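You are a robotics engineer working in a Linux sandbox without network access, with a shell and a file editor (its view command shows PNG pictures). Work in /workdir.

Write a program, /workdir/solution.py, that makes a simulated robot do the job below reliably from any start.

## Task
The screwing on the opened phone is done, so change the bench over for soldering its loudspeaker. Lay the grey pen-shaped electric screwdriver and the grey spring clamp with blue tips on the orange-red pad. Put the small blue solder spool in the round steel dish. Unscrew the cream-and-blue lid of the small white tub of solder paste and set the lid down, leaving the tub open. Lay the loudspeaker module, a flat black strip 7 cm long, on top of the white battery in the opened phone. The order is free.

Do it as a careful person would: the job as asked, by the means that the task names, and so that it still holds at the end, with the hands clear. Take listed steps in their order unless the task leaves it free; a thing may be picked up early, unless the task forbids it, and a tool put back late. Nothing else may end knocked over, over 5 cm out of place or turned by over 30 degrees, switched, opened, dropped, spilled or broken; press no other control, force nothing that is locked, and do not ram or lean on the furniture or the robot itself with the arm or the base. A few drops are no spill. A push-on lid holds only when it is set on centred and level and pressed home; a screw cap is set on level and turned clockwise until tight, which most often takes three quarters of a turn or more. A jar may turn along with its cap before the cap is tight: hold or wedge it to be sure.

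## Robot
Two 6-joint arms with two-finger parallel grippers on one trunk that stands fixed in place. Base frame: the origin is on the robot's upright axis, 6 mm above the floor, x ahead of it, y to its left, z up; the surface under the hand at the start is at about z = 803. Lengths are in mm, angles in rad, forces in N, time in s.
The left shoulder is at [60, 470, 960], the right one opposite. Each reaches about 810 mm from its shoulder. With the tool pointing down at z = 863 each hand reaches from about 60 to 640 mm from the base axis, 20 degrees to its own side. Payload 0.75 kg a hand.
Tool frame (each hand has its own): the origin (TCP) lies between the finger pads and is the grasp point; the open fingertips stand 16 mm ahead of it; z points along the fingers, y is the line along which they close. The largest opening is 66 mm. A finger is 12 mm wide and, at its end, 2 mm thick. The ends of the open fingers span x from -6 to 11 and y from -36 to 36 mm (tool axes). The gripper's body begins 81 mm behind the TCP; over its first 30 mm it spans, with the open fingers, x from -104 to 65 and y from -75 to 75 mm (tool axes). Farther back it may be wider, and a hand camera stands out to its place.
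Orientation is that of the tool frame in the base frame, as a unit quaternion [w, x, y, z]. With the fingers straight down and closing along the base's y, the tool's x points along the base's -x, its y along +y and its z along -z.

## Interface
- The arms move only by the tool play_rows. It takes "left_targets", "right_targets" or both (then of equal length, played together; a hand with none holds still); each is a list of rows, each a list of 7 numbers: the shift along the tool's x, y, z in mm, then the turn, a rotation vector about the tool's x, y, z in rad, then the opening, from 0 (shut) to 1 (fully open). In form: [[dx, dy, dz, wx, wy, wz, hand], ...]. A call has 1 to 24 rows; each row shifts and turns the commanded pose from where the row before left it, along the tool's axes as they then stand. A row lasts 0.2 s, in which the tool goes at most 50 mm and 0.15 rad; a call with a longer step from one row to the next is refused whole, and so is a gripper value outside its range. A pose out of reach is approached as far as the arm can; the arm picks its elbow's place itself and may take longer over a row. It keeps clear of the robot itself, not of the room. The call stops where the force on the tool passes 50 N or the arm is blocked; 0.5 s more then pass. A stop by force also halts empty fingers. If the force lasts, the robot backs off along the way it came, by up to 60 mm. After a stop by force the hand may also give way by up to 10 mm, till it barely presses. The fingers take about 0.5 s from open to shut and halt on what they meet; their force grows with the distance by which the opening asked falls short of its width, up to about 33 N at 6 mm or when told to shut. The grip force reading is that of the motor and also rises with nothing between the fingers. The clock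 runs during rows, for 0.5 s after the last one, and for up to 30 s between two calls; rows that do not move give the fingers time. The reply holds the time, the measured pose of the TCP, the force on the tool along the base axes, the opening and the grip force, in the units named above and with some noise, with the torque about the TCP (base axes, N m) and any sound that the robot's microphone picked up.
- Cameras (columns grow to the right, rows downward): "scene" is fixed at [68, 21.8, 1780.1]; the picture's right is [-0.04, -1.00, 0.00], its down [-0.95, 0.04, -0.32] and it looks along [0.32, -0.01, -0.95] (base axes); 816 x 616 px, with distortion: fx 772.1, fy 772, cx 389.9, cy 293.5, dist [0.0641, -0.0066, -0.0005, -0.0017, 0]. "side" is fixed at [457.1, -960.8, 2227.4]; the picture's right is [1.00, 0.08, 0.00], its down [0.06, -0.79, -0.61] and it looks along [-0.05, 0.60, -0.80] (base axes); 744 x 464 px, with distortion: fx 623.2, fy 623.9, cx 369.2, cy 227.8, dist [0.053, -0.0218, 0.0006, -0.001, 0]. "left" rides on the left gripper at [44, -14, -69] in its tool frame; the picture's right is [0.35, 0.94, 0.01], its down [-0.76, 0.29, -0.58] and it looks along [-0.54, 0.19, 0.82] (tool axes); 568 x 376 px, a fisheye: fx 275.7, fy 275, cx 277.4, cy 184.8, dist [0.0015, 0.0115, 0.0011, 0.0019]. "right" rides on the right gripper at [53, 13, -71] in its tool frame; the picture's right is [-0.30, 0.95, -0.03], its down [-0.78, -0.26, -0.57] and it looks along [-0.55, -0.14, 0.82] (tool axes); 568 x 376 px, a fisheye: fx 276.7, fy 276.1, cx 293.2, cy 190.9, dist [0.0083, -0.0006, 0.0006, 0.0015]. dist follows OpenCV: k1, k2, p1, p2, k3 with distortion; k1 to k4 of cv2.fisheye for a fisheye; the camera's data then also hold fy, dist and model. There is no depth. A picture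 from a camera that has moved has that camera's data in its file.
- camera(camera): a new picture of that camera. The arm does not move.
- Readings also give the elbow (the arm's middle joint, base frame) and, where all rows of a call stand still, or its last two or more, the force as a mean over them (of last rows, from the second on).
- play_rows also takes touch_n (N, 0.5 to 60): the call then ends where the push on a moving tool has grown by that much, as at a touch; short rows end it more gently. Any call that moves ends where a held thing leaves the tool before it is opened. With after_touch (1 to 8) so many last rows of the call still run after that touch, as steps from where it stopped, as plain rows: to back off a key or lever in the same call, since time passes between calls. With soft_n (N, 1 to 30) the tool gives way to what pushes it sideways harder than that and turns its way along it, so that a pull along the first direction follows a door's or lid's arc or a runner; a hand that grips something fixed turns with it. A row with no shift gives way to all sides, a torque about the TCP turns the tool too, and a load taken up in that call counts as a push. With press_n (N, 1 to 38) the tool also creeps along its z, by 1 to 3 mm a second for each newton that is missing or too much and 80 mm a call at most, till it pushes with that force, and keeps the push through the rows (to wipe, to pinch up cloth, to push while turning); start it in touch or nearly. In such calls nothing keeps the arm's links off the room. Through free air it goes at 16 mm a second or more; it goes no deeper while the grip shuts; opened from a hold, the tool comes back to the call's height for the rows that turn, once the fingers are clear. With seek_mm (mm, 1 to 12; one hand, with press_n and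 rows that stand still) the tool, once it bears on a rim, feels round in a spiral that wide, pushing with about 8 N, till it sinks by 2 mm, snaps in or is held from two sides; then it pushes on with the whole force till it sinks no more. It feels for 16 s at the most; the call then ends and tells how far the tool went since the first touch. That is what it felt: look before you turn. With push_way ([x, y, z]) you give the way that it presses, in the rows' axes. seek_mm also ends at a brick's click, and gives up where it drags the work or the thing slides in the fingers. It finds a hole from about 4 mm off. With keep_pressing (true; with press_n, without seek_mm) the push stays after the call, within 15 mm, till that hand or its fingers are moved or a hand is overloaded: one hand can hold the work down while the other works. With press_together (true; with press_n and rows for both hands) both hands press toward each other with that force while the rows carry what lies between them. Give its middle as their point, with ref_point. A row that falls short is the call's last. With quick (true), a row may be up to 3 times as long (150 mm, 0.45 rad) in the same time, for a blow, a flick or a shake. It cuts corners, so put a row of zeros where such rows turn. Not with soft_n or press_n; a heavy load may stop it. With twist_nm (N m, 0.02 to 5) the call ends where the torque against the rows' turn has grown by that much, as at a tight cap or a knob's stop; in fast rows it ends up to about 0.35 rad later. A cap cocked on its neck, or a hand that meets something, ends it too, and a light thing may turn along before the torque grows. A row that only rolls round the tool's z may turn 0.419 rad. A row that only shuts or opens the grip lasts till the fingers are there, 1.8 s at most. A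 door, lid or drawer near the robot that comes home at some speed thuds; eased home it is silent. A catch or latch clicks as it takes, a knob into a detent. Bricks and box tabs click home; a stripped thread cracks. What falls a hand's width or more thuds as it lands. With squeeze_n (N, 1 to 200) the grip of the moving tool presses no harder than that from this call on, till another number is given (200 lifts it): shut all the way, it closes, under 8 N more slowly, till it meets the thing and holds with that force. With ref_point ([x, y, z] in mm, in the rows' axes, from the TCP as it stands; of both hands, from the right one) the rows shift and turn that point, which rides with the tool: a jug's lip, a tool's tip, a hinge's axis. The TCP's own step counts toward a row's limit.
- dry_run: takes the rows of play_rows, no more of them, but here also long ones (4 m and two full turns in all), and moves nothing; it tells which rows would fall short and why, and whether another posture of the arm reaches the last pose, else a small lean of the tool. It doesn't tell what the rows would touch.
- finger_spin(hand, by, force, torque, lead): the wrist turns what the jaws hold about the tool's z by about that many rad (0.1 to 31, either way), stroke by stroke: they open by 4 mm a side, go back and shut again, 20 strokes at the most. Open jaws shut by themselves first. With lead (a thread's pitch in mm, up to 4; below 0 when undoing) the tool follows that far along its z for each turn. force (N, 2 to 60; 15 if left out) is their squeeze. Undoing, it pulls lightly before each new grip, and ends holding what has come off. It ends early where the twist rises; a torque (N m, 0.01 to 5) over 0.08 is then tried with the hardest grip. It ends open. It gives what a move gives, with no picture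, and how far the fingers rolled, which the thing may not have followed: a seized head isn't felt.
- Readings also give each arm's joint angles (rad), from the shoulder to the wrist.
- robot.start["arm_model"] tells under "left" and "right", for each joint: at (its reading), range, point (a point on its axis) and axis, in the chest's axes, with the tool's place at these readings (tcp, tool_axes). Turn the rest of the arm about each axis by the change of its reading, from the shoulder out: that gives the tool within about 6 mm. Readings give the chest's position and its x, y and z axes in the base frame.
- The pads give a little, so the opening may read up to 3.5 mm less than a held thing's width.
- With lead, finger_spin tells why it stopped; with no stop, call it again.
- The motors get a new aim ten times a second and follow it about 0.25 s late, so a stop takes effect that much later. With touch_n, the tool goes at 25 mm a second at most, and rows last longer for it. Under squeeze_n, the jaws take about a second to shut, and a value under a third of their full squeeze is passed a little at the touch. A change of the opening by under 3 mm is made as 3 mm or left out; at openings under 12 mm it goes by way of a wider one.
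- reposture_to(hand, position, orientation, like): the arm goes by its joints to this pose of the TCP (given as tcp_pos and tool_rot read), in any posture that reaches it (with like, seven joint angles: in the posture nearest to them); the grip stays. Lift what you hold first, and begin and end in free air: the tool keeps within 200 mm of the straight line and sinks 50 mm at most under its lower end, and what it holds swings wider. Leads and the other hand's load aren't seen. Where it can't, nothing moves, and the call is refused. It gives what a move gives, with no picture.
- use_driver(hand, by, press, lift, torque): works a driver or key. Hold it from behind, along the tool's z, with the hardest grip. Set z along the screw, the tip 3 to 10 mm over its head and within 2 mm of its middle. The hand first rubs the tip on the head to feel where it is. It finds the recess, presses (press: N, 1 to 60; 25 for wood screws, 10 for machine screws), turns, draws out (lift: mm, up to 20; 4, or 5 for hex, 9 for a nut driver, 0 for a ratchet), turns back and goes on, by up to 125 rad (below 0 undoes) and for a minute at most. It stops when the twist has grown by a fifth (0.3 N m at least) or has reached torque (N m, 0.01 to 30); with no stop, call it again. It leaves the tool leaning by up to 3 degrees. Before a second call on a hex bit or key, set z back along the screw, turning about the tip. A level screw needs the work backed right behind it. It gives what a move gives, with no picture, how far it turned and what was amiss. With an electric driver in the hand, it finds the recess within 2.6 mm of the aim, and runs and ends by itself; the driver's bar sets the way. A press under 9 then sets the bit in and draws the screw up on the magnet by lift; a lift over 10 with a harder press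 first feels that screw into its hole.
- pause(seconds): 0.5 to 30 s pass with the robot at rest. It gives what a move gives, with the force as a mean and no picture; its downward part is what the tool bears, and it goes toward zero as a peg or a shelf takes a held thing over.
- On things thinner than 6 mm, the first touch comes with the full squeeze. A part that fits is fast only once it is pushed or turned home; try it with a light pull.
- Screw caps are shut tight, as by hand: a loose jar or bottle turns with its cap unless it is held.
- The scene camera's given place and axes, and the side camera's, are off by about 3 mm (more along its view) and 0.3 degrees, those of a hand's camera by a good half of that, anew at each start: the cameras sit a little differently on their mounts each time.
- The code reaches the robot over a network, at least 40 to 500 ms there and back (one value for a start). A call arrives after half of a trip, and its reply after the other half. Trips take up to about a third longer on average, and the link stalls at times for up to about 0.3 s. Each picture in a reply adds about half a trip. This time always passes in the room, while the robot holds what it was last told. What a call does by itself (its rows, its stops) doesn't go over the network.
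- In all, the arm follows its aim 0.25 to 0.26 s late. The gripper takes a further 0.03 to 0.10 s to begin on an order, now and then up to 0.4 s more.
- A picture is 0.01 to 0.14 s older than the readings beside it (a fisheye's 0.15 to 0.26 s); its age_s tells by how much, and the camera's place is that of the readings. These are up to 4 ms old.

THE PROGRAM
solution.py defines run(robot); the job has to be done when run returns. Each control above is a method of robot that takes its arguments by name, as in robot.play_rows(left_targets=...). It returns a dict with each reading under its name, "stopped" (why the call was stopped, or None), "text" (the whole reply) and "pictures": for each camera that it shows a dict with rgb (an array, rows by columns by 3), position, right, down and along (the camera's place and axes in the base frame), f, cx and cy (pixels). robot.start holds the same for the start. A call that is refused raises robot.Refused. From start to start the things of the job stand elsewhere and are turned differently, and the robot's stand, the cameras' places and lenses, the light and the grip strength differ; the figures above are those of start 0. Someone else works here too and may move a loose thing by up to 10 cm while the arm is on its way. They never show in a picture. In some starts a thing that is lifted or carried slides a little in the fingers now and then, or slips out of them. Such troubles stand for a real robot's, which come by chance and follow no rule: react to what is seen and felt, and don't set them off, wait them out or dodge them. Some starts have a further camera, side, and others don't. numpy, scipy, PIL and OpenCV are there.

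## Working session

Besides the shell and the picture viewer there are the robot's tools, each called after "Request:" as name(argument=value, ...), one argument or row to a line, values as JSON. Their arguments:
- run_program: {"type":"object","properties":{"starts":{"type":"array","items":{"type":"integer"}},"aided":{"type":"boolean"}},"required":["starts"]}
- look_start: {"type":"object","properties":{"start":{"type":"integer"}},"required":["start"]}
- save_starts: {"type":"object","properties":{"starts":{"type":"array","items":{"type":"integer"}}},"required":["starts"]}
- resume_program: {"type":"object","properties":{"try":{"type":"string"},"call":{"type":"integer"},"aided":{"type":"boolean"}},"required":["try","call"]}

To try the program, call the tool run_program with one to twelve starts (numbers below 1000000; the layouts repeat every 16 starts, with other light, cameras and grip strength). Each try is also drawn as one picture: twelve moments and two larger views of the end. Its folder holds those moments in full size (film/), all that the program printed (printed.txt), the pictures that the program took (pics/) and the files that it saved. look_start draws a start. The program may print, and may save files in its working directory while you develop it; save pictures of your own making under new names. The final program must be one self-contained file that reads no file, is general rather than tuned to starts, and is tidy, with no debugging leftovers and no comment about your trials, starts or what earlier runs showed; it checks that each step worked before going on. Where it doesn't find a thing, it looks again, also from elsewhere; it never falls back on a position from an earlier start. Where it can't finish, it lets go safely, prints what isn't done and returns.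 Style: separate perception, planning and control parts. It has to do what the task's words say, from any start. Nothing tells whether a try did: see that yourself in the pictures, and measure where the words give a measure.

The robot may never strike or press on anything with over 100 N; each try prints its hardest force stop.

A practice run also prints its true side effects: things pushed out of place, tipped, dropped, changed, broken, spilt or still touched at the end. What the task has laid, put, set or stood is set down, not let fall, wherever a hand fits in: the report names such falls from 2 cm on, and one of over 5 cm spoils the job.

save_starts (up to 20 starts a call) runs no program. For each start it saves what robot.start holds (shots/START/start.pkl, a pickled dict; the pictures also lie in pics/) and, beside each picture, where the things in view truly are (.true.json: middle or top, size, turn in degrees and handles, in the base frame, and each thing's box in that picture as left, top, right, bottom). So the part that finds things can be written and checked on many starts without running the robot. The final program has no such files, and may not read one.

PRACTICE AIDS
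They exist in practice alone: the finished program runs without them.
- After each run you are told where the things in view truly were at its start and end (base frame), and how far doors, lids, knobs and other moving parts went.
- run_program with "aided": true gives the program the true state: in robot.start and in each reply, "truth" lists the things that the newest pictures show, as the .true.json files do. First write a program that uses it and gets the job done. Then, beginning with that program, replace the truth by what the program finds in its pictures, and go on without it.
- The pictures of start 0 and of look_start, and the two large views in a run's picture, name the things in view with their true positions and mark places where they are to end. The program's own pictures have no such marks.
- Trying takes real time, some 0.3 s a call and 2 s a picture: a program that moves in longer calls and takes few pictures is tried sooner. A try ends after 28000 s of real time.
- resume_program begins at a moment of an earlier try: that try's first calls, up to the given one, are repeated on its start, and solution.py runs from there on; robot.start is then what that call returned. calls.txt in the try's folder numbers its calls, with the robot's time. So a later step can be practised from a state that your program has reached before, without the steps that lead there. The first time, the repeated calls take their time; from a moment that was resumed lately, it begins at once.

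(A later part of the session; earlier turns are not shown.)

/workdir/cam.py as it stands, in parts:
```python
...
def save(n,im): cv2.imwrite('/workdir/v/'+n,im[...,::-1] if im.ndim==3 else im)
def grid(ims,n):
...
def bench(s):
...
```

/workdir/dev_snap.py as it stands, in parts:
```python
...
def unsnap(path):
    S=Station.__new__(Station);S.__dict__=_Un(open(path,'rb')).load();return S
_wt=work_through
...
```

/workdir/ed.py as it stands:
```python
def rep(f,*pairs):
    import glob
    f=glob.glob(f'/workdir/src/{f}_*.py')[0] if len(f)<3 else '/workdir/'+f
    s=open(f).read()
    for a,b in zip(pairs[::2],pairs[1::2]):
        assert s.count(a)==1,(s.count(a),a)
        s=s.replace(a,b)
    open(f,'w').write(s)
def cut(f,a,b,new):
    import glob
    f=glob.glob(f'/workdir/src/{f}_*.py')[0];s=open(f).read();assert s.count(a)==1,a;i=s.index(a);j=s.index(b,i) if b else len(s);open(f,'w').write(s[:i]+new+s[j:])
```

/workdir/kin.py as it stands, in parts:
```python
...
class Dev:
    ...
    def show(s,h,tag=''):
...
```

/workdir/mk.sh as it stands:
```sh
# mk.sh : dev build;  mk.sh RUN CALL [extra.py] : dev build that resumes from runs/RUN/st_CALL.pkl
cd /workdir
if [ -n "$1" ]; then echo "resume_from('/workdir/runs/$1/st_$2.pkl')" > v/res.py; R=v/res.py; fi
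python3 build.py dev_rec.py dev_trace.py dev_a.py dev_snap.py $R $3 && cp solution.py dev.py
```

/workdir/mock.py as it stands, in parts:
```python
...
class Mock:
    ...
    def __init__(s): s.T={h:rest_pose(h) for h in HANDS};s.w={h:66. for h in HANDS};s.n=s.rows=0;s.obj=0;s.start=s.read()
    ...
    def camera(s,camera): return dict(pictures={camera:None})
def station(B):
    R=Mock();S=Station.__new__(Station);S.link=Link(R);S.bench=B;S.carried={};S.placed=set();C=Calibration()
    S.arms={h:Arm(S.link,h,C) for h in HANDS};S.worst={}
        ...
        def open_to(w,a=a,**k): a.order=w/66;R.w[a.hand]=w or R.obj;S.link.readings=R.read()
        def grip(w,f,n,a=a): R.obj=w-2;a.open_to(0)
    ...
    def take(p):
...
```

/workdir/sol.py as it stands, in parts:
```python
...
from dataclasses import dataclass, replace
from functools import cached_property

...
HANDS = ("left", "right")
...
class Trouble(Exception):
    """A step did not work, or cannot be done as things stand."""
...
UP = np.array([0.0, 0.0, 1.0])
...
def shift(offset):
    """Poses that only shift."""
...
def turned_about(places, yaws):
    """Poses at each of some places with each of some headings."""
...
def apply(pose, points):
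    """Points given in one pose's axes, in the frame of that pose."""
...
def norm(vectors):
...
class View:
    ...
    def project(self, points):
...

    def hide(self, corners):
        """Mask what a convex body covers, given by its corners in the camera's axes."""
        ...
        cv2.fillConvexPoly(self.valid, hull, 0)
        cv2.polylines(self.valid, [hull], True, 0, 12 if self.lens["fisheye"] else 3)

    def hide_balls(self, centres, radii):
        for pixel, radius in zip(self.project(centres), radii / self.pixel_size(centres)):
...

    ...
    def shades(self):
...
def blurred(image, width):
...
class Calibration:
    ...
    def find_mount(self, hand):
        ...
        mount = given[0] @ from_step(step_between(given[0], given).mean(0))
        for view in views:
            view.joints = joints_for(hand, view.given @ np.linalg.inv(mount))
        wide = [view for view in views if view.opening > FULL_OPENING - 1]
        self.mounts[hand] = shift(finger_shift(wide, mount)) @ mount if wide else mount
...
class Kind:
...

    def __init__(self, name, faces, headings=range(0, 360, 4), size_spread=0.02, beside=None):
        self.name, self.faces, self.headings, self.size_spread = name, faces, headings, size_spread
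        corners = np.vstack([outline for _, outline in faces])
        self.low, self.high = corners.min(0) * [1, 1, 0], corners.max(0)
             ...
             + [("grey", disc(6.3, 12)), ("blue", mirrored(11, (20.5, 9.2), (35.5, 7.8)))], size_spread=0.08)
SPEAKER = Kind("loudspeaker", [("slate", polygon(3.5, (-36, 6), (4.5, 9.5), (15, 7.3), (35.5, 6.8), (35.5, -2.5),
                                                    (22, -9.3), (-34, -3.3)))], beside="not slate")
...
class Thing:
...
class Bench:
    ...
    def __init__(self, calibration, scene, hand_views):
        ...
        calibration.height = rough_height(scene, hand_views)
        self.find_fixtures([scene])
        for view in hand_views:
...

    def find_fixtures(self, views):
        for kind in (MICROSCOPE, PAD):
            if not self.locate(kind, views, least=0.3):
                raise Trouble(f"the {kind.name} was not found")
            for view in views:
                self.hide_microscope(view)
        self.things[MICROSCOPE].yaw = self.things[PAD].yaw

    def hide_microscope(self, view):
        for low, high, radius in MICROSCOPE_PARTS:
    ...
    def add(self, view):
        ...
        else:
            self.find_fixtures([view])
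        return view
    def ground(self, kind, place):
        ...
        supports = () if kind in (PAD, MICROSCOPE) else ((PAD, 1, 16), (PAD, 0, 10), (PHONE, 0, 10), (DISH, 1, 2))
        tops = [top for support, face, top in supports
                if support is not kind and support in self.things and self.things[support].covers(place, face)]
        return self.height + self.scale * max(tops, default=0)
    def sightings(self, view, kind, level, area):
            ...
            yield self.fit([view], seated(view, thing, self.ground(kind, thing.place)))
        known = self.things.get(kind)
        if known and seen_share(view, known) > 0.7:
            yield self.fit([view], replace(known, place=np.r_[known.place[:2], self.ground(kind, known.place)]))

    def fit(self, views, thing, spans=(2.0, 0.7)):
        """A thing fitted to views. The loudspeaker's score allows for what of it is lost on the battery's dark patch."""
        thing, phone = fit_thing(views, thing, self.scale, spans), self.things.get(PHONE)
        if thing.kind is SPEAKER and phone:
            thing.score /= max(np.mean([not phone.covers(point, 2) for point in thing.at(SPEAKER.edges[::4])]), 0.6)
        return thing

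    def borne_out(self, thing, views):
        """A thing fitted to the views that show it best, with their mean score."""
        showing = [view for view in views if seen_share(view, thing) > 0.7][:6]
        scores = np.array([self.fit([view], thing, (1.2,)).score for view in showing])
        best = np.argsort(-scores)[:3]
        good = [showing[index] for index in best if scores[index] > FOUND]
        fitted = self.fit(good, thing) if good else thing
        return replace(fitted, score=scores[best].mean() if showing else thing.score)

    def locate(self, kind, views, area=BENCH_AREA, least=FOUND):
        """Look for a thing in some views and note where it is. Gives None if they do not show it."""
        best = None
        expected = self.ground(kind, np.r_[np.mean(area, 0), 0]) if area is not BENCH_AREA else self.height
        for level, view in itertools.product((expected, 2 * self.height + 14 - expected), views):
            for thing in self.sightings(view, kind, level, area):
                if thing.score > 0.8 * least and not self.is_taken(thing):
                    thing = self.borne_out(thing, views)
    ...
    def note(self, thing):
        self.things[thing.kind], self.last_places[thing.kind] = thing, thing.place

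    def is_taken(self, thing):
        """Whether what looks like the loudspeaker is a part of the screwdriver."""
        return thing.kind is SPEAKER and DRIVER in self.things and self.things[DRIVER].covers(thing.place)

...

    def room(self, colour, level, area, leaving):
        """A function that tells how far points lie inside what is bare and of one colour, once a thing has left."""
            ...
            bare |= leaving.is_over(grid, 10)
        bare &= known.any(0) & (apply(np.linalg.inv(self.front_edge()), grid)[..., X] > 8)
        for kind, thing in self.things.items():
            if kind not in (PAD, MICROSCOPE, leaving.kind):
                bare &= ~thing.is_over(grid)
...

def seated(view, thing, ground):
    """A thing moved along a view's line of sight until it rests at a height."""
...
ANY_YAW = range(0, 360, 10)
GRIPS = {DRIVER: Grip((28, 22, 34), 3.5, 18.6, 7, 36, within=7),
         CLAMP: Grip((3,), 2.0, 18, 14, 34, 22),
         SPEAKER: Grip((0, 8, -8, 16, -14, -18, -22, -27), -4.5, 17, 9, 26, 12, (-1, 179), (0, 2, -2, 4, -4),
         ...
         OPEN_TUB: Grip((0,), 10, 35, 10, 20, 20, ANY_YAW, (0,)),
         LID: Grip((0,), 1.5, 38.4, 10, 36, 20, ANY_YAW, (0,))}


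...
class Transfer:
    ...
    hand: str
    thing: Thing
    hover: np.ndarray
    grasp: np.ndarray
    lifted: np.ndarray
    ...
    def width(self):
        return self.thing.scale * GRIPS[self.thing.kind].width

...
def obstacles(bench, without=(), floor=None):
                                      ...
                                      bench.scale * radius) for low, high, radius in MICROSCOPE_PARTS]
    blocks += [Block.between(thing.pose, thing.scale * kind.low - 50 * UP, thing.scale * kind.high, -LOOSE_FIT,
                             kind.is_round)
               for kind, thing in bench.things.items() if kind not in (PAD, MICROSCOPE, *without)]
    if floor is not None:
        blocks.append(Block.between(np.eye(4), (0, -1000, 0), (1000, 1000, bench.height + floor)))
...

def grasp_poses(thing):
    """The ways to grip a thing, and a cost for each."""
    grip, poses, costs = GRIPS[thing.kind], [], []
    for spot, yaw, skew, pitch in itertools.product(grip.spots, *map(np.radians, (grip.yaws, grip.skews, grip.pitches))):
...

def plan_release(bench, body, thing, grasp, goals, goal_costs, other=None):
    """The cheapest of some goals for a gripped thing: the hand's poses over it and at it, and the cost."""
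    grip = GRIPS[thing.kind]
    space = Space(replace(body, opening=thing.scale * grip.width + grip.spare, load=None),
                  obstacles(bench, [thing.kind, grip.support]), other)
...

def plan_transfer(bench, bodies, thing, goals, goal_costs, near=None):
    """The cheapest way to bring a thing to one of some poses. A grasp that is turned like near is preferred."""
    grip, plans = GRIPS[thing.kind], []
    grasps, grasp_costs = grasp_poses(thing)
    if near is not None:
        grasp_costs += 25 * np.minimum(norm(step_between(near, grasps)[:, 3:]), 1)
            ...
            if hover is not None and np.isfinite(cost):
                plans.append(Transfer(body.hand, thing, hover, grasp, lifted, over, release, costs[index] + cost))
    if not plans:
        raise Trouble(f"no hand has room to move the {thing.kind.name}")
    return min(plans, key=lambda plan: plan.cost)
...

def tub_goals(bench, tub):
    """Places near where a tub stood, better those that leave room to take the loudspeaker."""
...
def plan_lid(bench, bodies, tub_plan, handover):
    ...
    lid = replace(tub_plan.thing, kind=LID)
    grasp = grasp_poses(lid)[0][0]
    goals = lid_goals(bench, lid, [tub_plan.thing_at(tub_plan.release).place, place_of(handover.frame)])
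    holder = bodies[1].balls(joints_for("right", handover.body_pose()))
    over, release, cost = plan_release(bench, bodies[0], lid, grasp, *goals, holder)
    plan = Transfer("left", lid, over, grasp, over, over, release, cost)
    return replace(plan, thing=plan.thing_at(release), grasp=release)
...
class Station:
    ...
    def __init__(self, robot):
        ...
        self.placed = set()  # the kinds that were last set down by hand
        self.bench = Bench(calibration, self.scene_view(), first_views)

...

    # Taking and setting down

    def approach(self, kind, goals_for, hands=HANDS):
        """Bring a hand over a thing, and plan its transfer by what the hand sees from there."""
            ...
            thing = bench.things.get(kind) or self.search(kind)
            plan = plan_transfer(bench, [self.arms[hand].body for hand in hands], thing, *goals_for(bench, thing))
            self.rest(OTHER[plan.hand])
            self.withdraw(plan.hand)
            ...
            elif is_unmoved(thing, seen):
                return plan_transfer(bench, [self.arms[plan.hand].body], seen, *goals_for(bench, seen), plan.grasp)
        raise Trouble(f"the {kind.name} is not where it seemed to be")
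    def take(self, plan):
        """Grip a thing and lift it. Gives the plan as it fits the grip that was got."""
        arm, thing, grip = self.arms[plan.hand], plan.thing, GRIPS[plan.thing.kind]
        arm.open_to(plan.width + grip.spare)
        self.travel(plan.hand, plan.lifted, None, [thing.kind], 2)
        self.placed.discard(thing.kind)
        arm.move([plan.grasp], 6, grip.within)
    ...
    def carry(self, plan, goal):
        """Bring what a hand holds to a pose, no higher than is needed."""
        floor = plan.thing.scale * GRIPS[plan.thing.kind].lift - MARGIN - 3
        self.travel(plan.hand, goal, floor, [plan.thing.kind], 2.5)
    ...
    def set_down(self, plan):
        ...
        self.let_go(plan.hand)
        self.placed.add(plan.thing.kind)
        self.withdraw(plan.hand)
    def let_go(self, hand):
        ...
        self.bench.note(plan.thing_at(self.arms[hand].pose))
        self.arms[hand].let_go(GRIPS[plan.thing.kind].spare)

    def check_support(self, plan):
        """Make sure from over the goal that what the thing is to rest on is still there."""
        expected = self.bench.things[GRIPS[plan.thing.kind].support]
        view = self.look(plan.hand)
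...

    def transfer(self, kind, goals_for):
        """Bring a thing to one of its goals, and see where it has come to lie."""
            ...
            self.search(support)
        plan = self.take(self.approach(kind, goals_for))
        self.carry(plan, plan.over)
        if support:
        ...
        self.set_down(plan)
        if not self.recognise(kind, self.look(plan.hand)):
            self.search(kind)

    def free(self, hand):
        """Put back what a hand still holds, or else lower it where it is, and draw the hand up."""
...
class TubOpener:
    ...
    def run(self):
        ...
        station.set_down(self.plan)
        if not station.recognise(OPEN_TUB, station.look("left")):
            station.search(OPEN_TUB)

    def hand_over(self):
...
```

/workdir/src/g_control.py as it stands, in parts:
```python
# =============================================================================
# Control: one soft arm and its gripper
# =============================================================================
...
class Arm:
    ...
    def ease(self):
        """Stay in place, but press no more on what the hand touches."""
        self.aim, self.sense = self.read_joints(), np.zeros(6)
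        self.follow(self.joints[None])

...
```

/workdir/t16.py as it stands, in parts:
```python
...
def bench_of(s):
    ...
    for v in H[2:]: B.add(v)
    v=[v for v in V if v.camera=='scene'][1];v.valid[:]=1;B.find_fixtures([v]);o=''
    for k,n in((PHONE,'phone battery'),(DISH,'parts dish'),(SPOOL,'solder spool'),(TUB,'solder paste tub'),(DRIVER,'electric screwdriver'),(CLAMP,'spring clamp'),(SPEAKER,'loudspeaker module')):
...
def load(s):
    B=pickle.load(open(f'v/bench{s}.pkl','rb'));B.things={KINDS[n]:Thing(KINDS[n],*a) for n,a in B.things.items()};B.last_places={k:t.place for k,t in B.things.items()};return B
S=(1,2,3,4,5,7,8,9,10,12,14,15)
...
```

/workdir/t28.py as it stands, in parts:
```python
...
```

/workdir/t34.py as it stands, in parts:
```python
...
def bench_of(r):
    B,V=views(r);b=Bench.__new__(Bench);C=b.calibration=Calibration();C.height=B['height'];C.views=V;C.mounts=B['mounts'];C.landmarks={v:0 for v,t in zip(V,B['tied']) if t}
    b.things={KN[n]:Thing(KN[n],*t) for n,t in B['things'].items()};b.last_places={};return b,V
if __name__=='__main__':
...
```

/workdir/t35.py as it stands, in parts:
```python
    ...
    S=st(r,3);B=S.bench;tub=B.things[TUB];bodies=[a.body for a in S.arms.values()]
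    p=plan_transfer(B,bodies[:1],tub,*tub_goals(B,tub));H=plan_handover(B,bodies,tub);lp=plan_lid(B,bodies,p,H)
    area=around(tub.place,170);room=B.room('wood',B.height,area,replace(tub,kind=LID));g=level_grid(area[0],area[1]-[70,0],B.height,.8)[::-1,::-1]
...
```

```bash
cd /workdir && export OMP_NUM_THREADS=1 OPENBLAS_NUM_THREADS=1 && cp -r src src_018 && python3 - <<'E'
from ed import *
# looks
rep('d','''    def __init__(self, name, faces, headings=range(0, 360, 4), size_spread=0.02, beside=None):
        self.name, self.faces, self.headings, self.size_spread = name, faces, headings, size_spread
''','''    def __init__(self, name, faces, headings=range(0, 360, 4), size_spread=0.02, beside=None, usual=None):
        self.name, self.faces, self.headings, self.size_spread = name, faces, headings, size_spread
        self.usual, self.looks = usual or self, []  # the same thing on its usual face, and on any
        self.usual.looks.append(self)
''','''SPEAKER = Kind(''','''CLAMP_ON_EDGE = Kind("clamp", [("grey", np.array([(-45.5, 5.5, 27), (20, 5.5, 17), (20, -5.5, 17), (-45.5, -5.5, 27)])),
                               ("blue", mirrored(18, (20.5, 6), (35.5, 6)))], size_spread=0.08, usual=CLAMP)
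SPEAKER = Kind(''')
rep('b','''    def hide_balls(''','''    def without(self, corners):
        """The same view with a convex body masked, given by its corners in the base frame."""
        view = replace(self, valid=self.valid.copy())
        view.shades = self.shades
        view.hide(apply(np.linalg.inv(self.pose), corners), 1)
        return view

    def hide_balls(''','def hide(self, corners):','def hide(self, corners, border=None):','12 if self.lens["fisheye"] else 3)','border or (12 if self.lens["fisheye"] else 3))')
cut('dd','    def fit(self, views','    def borne_out','''    def fit(self, views, thing, spans=(2.0, 0.7)):
        """A thing fitted to views, and scored by the part of it that can show."""
        cover = self.cover_of(thing)
        if cover is None:
            return fit_thing(views, thing, self.scale, spans)
        masked = [view.without(cover) for view in views]
        thing = fit_thing(masked, thing, self.scale, spans)
        whole, part = np.clip([seen_share(each[0], thing) for each in (views, masked)], 0.45, 0.8)
        return replace(thing, score=thing.score * whole / part)

    def cover_of(self, thing):
        """The corners of what the loudspeaker is lost in, if anything: the battery's dark patch or the mat's overhang."""
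        for kind, face in ((PHONE, 2), (PAD, 0)) if thing.kind.usual is SPEAKER else ():
            if kind in self.things and (kind is PHONE) == (thing.place[Z] > self.height + 5):
                corners = self.things[kind].at(kind.faces[face][1])
                hulls = [cv2.convexHull(points[:, :2].astype(np.float32)) for points in (corners, thing.at(disc(46, 0)))]
                size, shared = cv2.intersectConvexConvex(*hulls)
                if size > 0:
                    return polygon(corners[0, Z], *shared[:, 0])
        return None

''')
rep('dd','''        for level, view in itertools.product((expected, 2 * self.height + 14 - expected), views):
            for thing in self.sightings(view, kind, level, area):''','''        for level, view, look in itertools.product((expected, 2 * self.height + 14 - expected), views, kind.looks):
            for thing in self.sightings(view, look, level, area):''',
'known = self.things.get(kind)\n        if known and seen','known = self.things.get(kind.usual)\n        if known and known.kind is kind and seen',
'self.things[thing.kind], self.last_places[thing.kind] =','self.things[thing.kind.usual], self.last_places[thing.kind.usual] =',
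'return thing.kind is SPEAKER and','return thing.kind.usual is SPEAKER and','MICROSCOPE, leaving.kind)','MICROSCOPE, leaving.kind.usual)',
'''        tops = [top for support, face, top in supports
''','''        if kind.usual is SPEAKER and not self.things[PAD].covers(place - [20, 0, 0]):  # it fits under the mat's edge
            supports = supports[2:]
        tops = [top for support, face, top in supports
''')
rep('f','''    thing: Thing
    hover''','''    thing: Thing
    grip: Grip
    hover''','self.thing.scale * GRIPS[self.thing.kind].width','self.thing.scale * self.grip.width',
'''    blocks += [Block.between(thing.pose, thing.scale * kind.low - 50 * UP, thing.scale * kind.high, -LOOSE_FIT,
                             kind.is_round)
               for kind, thing in bench.things.items() if kind not in (PAD, MICROSCOPE, *without)]
''','''    left_out = [kind.usual for kind in (PAD, MICROSCOPE, *without) if kind]
    blocks += [Block.between(thing.pose, thing.scale * thing.kind.low - 50 * UP, thing.scale * thing.kind.high,
                             -LOOSE_FIT, thing.kind.is_round)
               for kind, thing in bench.things.items() if kind not in left_out]
''','''def grasp_poses(thing):''','def grasp_poses(thing, grip):','grip, poses, costs = GRIPS[thing.kind], [], []','poses, costs = [], []',
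'def plan_release(bench, body, thing, grasp,','def plan_release(bench, body, thing, grip, grasp,','''    grip = GRIPS[thing.kind]
    space''','    space',
'def plan_transfer(bench, bodies, thing, goals, goal_costs, near=None):','def plan_transfer(bench, bodies, thing, grips, goals, goal_costs, near=None):',
'grip, plans = GRIPS[thing.kind], []','grip, plans = grips[thing.kind], []','= grasp_poses(thing)\n','= grasp_poses(thing, grip)\n',
'plan_release(bench, body, thing, grasp, goals','plan_release(bench, body, thing, grip, grasp, goals',
'Transfer(body.hand, thing, hover','Transfer(body.hand, thing, grip, hover',
'raise Trouble(f"no hand has room','raise NoRoom(f"no hand has room',
'grasp_poses(lid)[0][0]','grasp_poses(lid, GRIPS[LID])[0][0]','bodies[0], lid, grasp,','bodies[0], lid, GRIPS[LID], grasp,','Transfer("left", lid, over','Transfer("left", lid, GRIPS[LID], over',
'(28, 22, 34), 3.5,','(28, 22, 34), 1.5,','CLAMP: Grip((3,), 2.0, 18, 14, 34, 22),','CLAMP: Grip((3,), 1, 18, 14, 34, 22),\n         CLAMP_ON_EDGE: Grip((0, -8), 3, 12, 14, 34, 22),',
'LID: Grip((0,), 1.5, 38.4, 10, 36, 20, ANY_YAW, (0,))}','''LID: Grip((0,), 1.5, 38.4, 10, 36, 20, ANY_YAW, (0,))}
TOUCHES = {SPEAKER: Grip((-24, -29, -18), -2.5, 0, 0, 20, 12, ANY_YAW[::3], within=8)}  # by shut fingers, to drag it''')
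rep('a','''# =============================================================================
# Geometry''','''class NoRoom(Trouble):
    """No hand fits in where it would have to take a thing or to set it down."""


# =============================================================================
# Geometry''')
rep('g','''        """Stay in place, but press no more on what the hand touches."""
        self.aim, self.sense = self.read_joints(), np.zeros(6)
''','''        """Stay in place, and press down only lightly on what the hand stands on."""
        self.aim, self.sense = self.read_joints(), np.array([0, 0.5, 0.5, 0, 0, 0])
''')
rep('h','def approach(self, kind, goals_for, hands=HANDS):','def approach(self, kind, goals_for, hands=HANDS, grips=GRIPS):',
'''            plan = plan_transfer(bench, [self.arms[hand].body for hand in hands], thing, *goals_for(bench, thing))
''','''            bodies = [self.arms[hand].body for hand in hands]
            plan = plan_transfer(bench, bodies, thing, grips, *goals_for(bench, thing))
''','.body], seen, *goals_for','.body], seen, grips, *goals_for',
'plan.thing, GRIPS[plan.thing.kind]','plan.thing, plan.grip','self.placed.discard(thing.kind)','self.placed.discard(thing.kind.usual)\n        self.within_grasp[thing.kind] = thing',
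'GRIPS[plan.thing.kind].lift','plan.grip.lift','self.placed.add(plan.thing.kind)','self.placed.add(plan.thing.kind.usual)',
'GRIPS[plan.thing.kind].spare','plan.grip.spare','GRIPS[plan.thing.kind].support','plan.grip.support',
'''        self.bench = Bench(''','''        self.within_grasp = {}  # by kind, the thing as it lay when a hand last had room to grip it
        self.bench = Bench(''',
'''        plan = self.take(self.approach(kind, goals_for))
''','''        try:
            plan = self.approach(kind, goals_for)
        except NoRoom:
            if kind not in TOUCHES:
                raise
            self.drag_out(kind)
            plan = self.approach(kind, goals_for)
        plan = self.take(plan)
''','''    def transfer(self''','''    def drag_out(self, kind):
        """Press shut fingers on a flat thing, and slide it to where there is more room to grip it."""
        plan = self.approach(kind, partial(drag_goals, self.within_grasp.get(kind)), grips=TOUCHES)
        arm = self.arms[plan.hand]
        arm.open_to(0, squeeze_n=plan.grip.force)
        self.travel(plan.hand, plan.lifted, None, [kind], 2)
        arm.move([plan.grasp], 6, plan.grip.within)
        arm.go([plan.release], 3)
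        self.bench.note(plan.thing_at(plan.release))
        self.withdraw(plan.hand)
        self.confirm(kind, plan.hand)

    def transfer(self''','''        if not self.recognise(kind, self.look(plan.hand)):
            self.search(kind)

    def free''','''        self.confirm(kind, plan.hand)

    def free''','''    # Taking and setting down
''','''    def confirm(self, kind, hand):
        """See where a thing has come to lie that a hand has just left."""
        return self.recognise(kind, self.look(hand)) or self.search(kind)

    # Taking and setting down
''')
rep('a','import cached_property','import cached_property, partial')
rep('i','''        if not station.recognise(OPEN_TUB, station.look("left")):
            station.search(OPEN_TUB)
''','''        station.confirm(OPEN_TUB, "left")
''')
rep('f','''def tub_goals(''','''def drag_goals(former, bench, thing):
    """Poses nearer the bench's front; with the tail about where it was, if the thing has slid from elsewhere."""
    tail = [TOUCHES[thing.kind].spots[0], 0, 0]
    back = (former.at(tail) - thing.at(tail)) * [1, 1, 0] if former else np.zeros(3)
    lengths = np.array([6, 0, 14] if 12 < norm(back) < 60 else [24, 16, 32])
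    offsets = back * (12 < norm(back) < 60) - lengths[:, None] * bench.things[PAD].pose[:3, X]
    return shift(offsets) @ thing.pose, 10.0 * np.arange(3)


def tub_goals(''')
rep('t35.py','tub,*tub_goals','tub,GRIPS,*tub_goals')
rep('mock.py','S.placed=set();','S.placed=set();S.within_grasp={};')
rep('dev_snap.py','.load();return S','.load();S.__dict__.setdefault("within_grasp",{});return S')
E
sh mk.sh; python3 t34.py; cat > t38.py <<'E'
from t34 import *
for r,p,i0 in (('018_start27',[401,43,720],25),('012_start1',[319,100,778],25)):
    b,V=bench_of(r);o=''
    for i,v in list(enumerate(V))[i0:i0+14]:
        b.things.pop(SPEAKER,0);s=b.locate(SPEAKER,[v],around(np.array(p),130),.2)
        o+=f' {i}{v.camera[:2]}:'+(f'{s.score:.2f}{np.round(s.place).astype(int)}{np.degrees(s.yaw):.0f}' if s else '-')
    print(o)
E
python3 t38.py
```

```text
 0sc:0.00 10ri:0.00 12ri:0.00 13sc:0.00 14le:0.00 27le:0.67 28sc:0.76 29le:0.78 30le:0.75 31le:0.75 32le:0.77 33le:0.63 34le:0.66 35le:0.55 36le:0.67 37le:0.68 38le:0.72
 0sc:0.00 10ri:0.00 11ri:0.00 12ri:0.00 13sc:0.00 17ri:0.00 25le:0.11 27le:0.75 28sc:0.76 29ri:0.70 30ri:0.72 31ri:0.74 32ri:0.74 33ri:0.74 34ri:0.74 35ri:0.77 36ri:0.75 37ri:0.73 38ri:0.73 41ri:0.74
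 25le:0.25[318  78 719]271 26le:0.83[402  43 720]0 27le:0.52[430  22 719]342 28sc:0.26[496 155 719]179 29sc:0.26[497 155 719]180 30le:0.52[305 178 719]270 31le:0.27[316 -15 720]262 32le:0.22[314  86 719]96 33le:0.44[317 186 719]102 34le:0.26[318 154 719]95 35ri:0.49[304 186 719]270 36ri:0.27[408 -86 728]101 37ri:0.36[293  93 719]267 38ri:-
 25le:0.81[320  99 779]357 26le:0.43[355 103 778]15 27sc:0.21[276  72 787]190 28le:0.29[332  96 778]25 29le:0.29[227  35 778]266 30le:0.22[282  73 788]188 31le:0.24[226 -25 778]267 32le:0.33[218 197 778]205 33le:0.20[234 216 778]265 34le:- 35le:0.29[192 224 778]89 36le:0.23[332  99 778]16 37le:0.60[207  97 778]236 38ri:0.31[212 202 778]235
```

```bash
cd /workdir && export OMP_NUM_THREADS=1 OPENBLAS_NUM_THREADS=1 && python3 - <<'E'
from ed import *
rep('dd','''        self.things[MICROSCOPE].yaw = self.things[PAD].yaw
''','''        self.things[MICROSCOPE].yaw = self.things[PAD].yaw
        self.front = front_edge(view, self.things[PAD])
''','def find_fixtures(self, views):','def find_fixtures(self, view):','self.locate(kind, views, least=0.3)','self.locate(kind, [view], least=0.3)',
'''            for view in views:
                self.hide_microscope(view)
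''','''            self.hide_microscope(view)
''','self.find_fixtures([scene])','self.front = None\n        self.find_fixtures(scene)','self.find_fixtures([view])','self.find_fixtures(view)',
'and not self.is_taken(thing)','and self.is_possible(thing)','(apply(np.linalg.inv(self.front_edge()), grid)[..., X] > 8)','self.is_under(grid)')
cut('dd','    def is_taken','    def room(','''    def is_under(self, points):
        """Which points are over the bench and not in front of it."""
        return apply(np.linalg.inv(self.front), points)[..., X] > 8

    def is_possible(self, thing):
        """Whether a sighting is on the bench, and not a part of the screwdriver that looks like the loudspeaker."""
        if thing.kind.usual is SPEAKER and DRIVER in self.things and self.things[DRIVER].covers(thing.place):
            return False
        return self.front is None or self.is_under(thing.place)

''')
rep('dd','''def seated(''','''def front_edge(view, pad):
    """A pose on the bench's front edge, with x across it: the long straight line at which the red wood begins."""
    lines = pad.pose @ turned_about(np.outer(np.arange(-290, -225, 2), [pad.scale, 0, 0]),
                                    np.radians(np.arange(-6, 6, 0.25)))
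    sides = np.array([[(x, y, 0, 1) for y in range(-300, 400, 10)] for x in (-4, 4)])
    pixels = view.project(np.einsum("lij,spj->slpi", lines, sides)[..., :3])
    outer, inner = sample(blurred(view.shades[..., 1], 1.0), pixels)
    return lines[np.sum(np.clip(inner - outer, -0.15, 0.15) * sample(view.valid, pixels).all(0), -1).argmax()]


def seated(''')
rep('t34.py','b.last_places={};return','b.last_places={};b.front=front_edge([v for v in V if v.camera=="scene"][-1],b.things[PAD]);return')
rep('t16.py','for k,t in B.things.items()};return B','for k,t in B.things.items()};B.front=front_edge([v for v in B.views if v.camera=="scene"][0],B.things[PAD]);return B','B.find_fixtures([v])','B.find_fixtures(v)')
rep('dev_snap.py',';return S',';S.bench.__dict__.setdefault("front",front_edge([v for v in S.bench.views if v.camera=="scene"][0],S.bench.things[PAD]));return S')
E
sh mk.sh; cat > t39.py <<'E'
from t34 import *
ims=[]
for r,p,ii in (('018_start27',[401,43,720],(27,28)),('012_start1',[319,100,778],(26,27))):
    b,V=bench_of(r);b.things.pop(SPEAKER,0);s=b.locate(SPEAKER,[V[ii[0]]],around(np.array(p),130),.2)
    for i in ii:
        v=V[i].without(b.cover_of(s));g=s.at(level_grid((-35,-60),(35,60),3,.25)[...,[1,0,2]]*[1,-1,1]);px=v.project(g);im=sample(v.rgb,px).copy();m=sample(v.valid,px);im[(cv2.dilate(m,None)>m)]=(255,255,0);ims.append(im)
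        print(seen_share(v,s),score_in(v,s))
cam.save('p.jpg',cam.grid(ims,2))
E
python3 t39.py
```

```text
0.48598130841121495 0.4911432
0.5607476635514018 0.3638951
0.42990654205607476 0.42845783
0.4766355140186916 0.3358418
```

View /workdir/v/p.jpg

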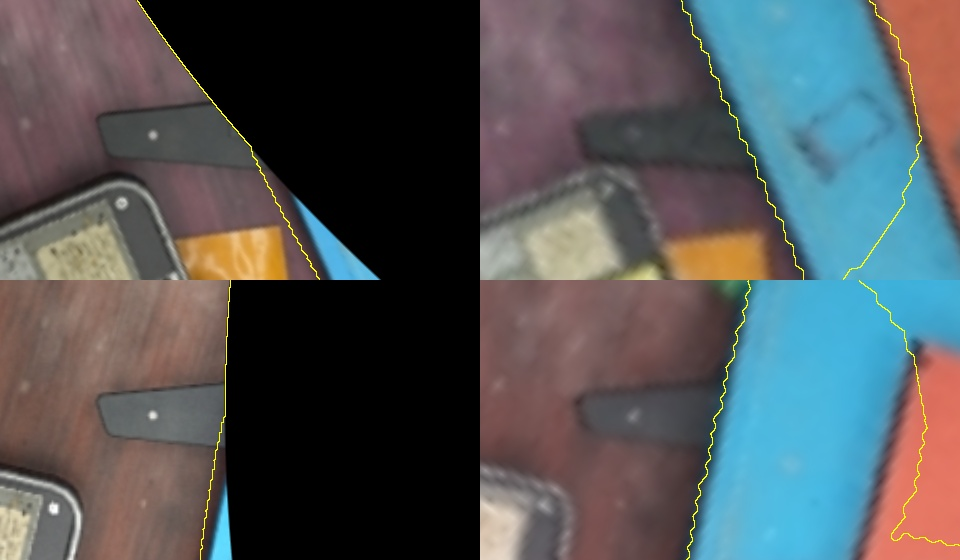

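```bash
cd /workdir && ls && wc -l src/*.py
```

```text
build.py
cam.py
dev.py
dev_a.py
dev_rec.py
dev_snap.py
dev_survey.py
dev_trace.py
ed.py
exp1.py
exp_head.py
kin.py
lg.py
mk.sh
mock.py
pics
replay.py
runs
shots
sol.py
solution.py
sp.sh
src
src_018
start0
t1.py
t10.py
t11.py
t12.py
t13.py
t14.py
t15.py
t16.py
t17.py
t18.py
t19.py
t2.py
t20.py
t21.py
t22.py
t23.py
t24.py
t25.py
t26.py
t27.py
t28.py
t29.py
t3.py
t30.py
t31.py
t32.py
t33.py
t34.py
t35.py
t36.py
t37.py
t38.py
t39.py
t4.py
t5.py
t6.py
t7.py
t8.py
t9.py
v
   154 src/a_geometry.py
   115 src/b_views.py
   300 src/c_calibration.py
   243 src/d_things.py
   187 src/dd_bench.py
   152 src/e_space.py
   338 src/f_plans.py
   156 src/g_control.py
   259 src/h_station.py
   186 src/i_job.py
  2090 total
```

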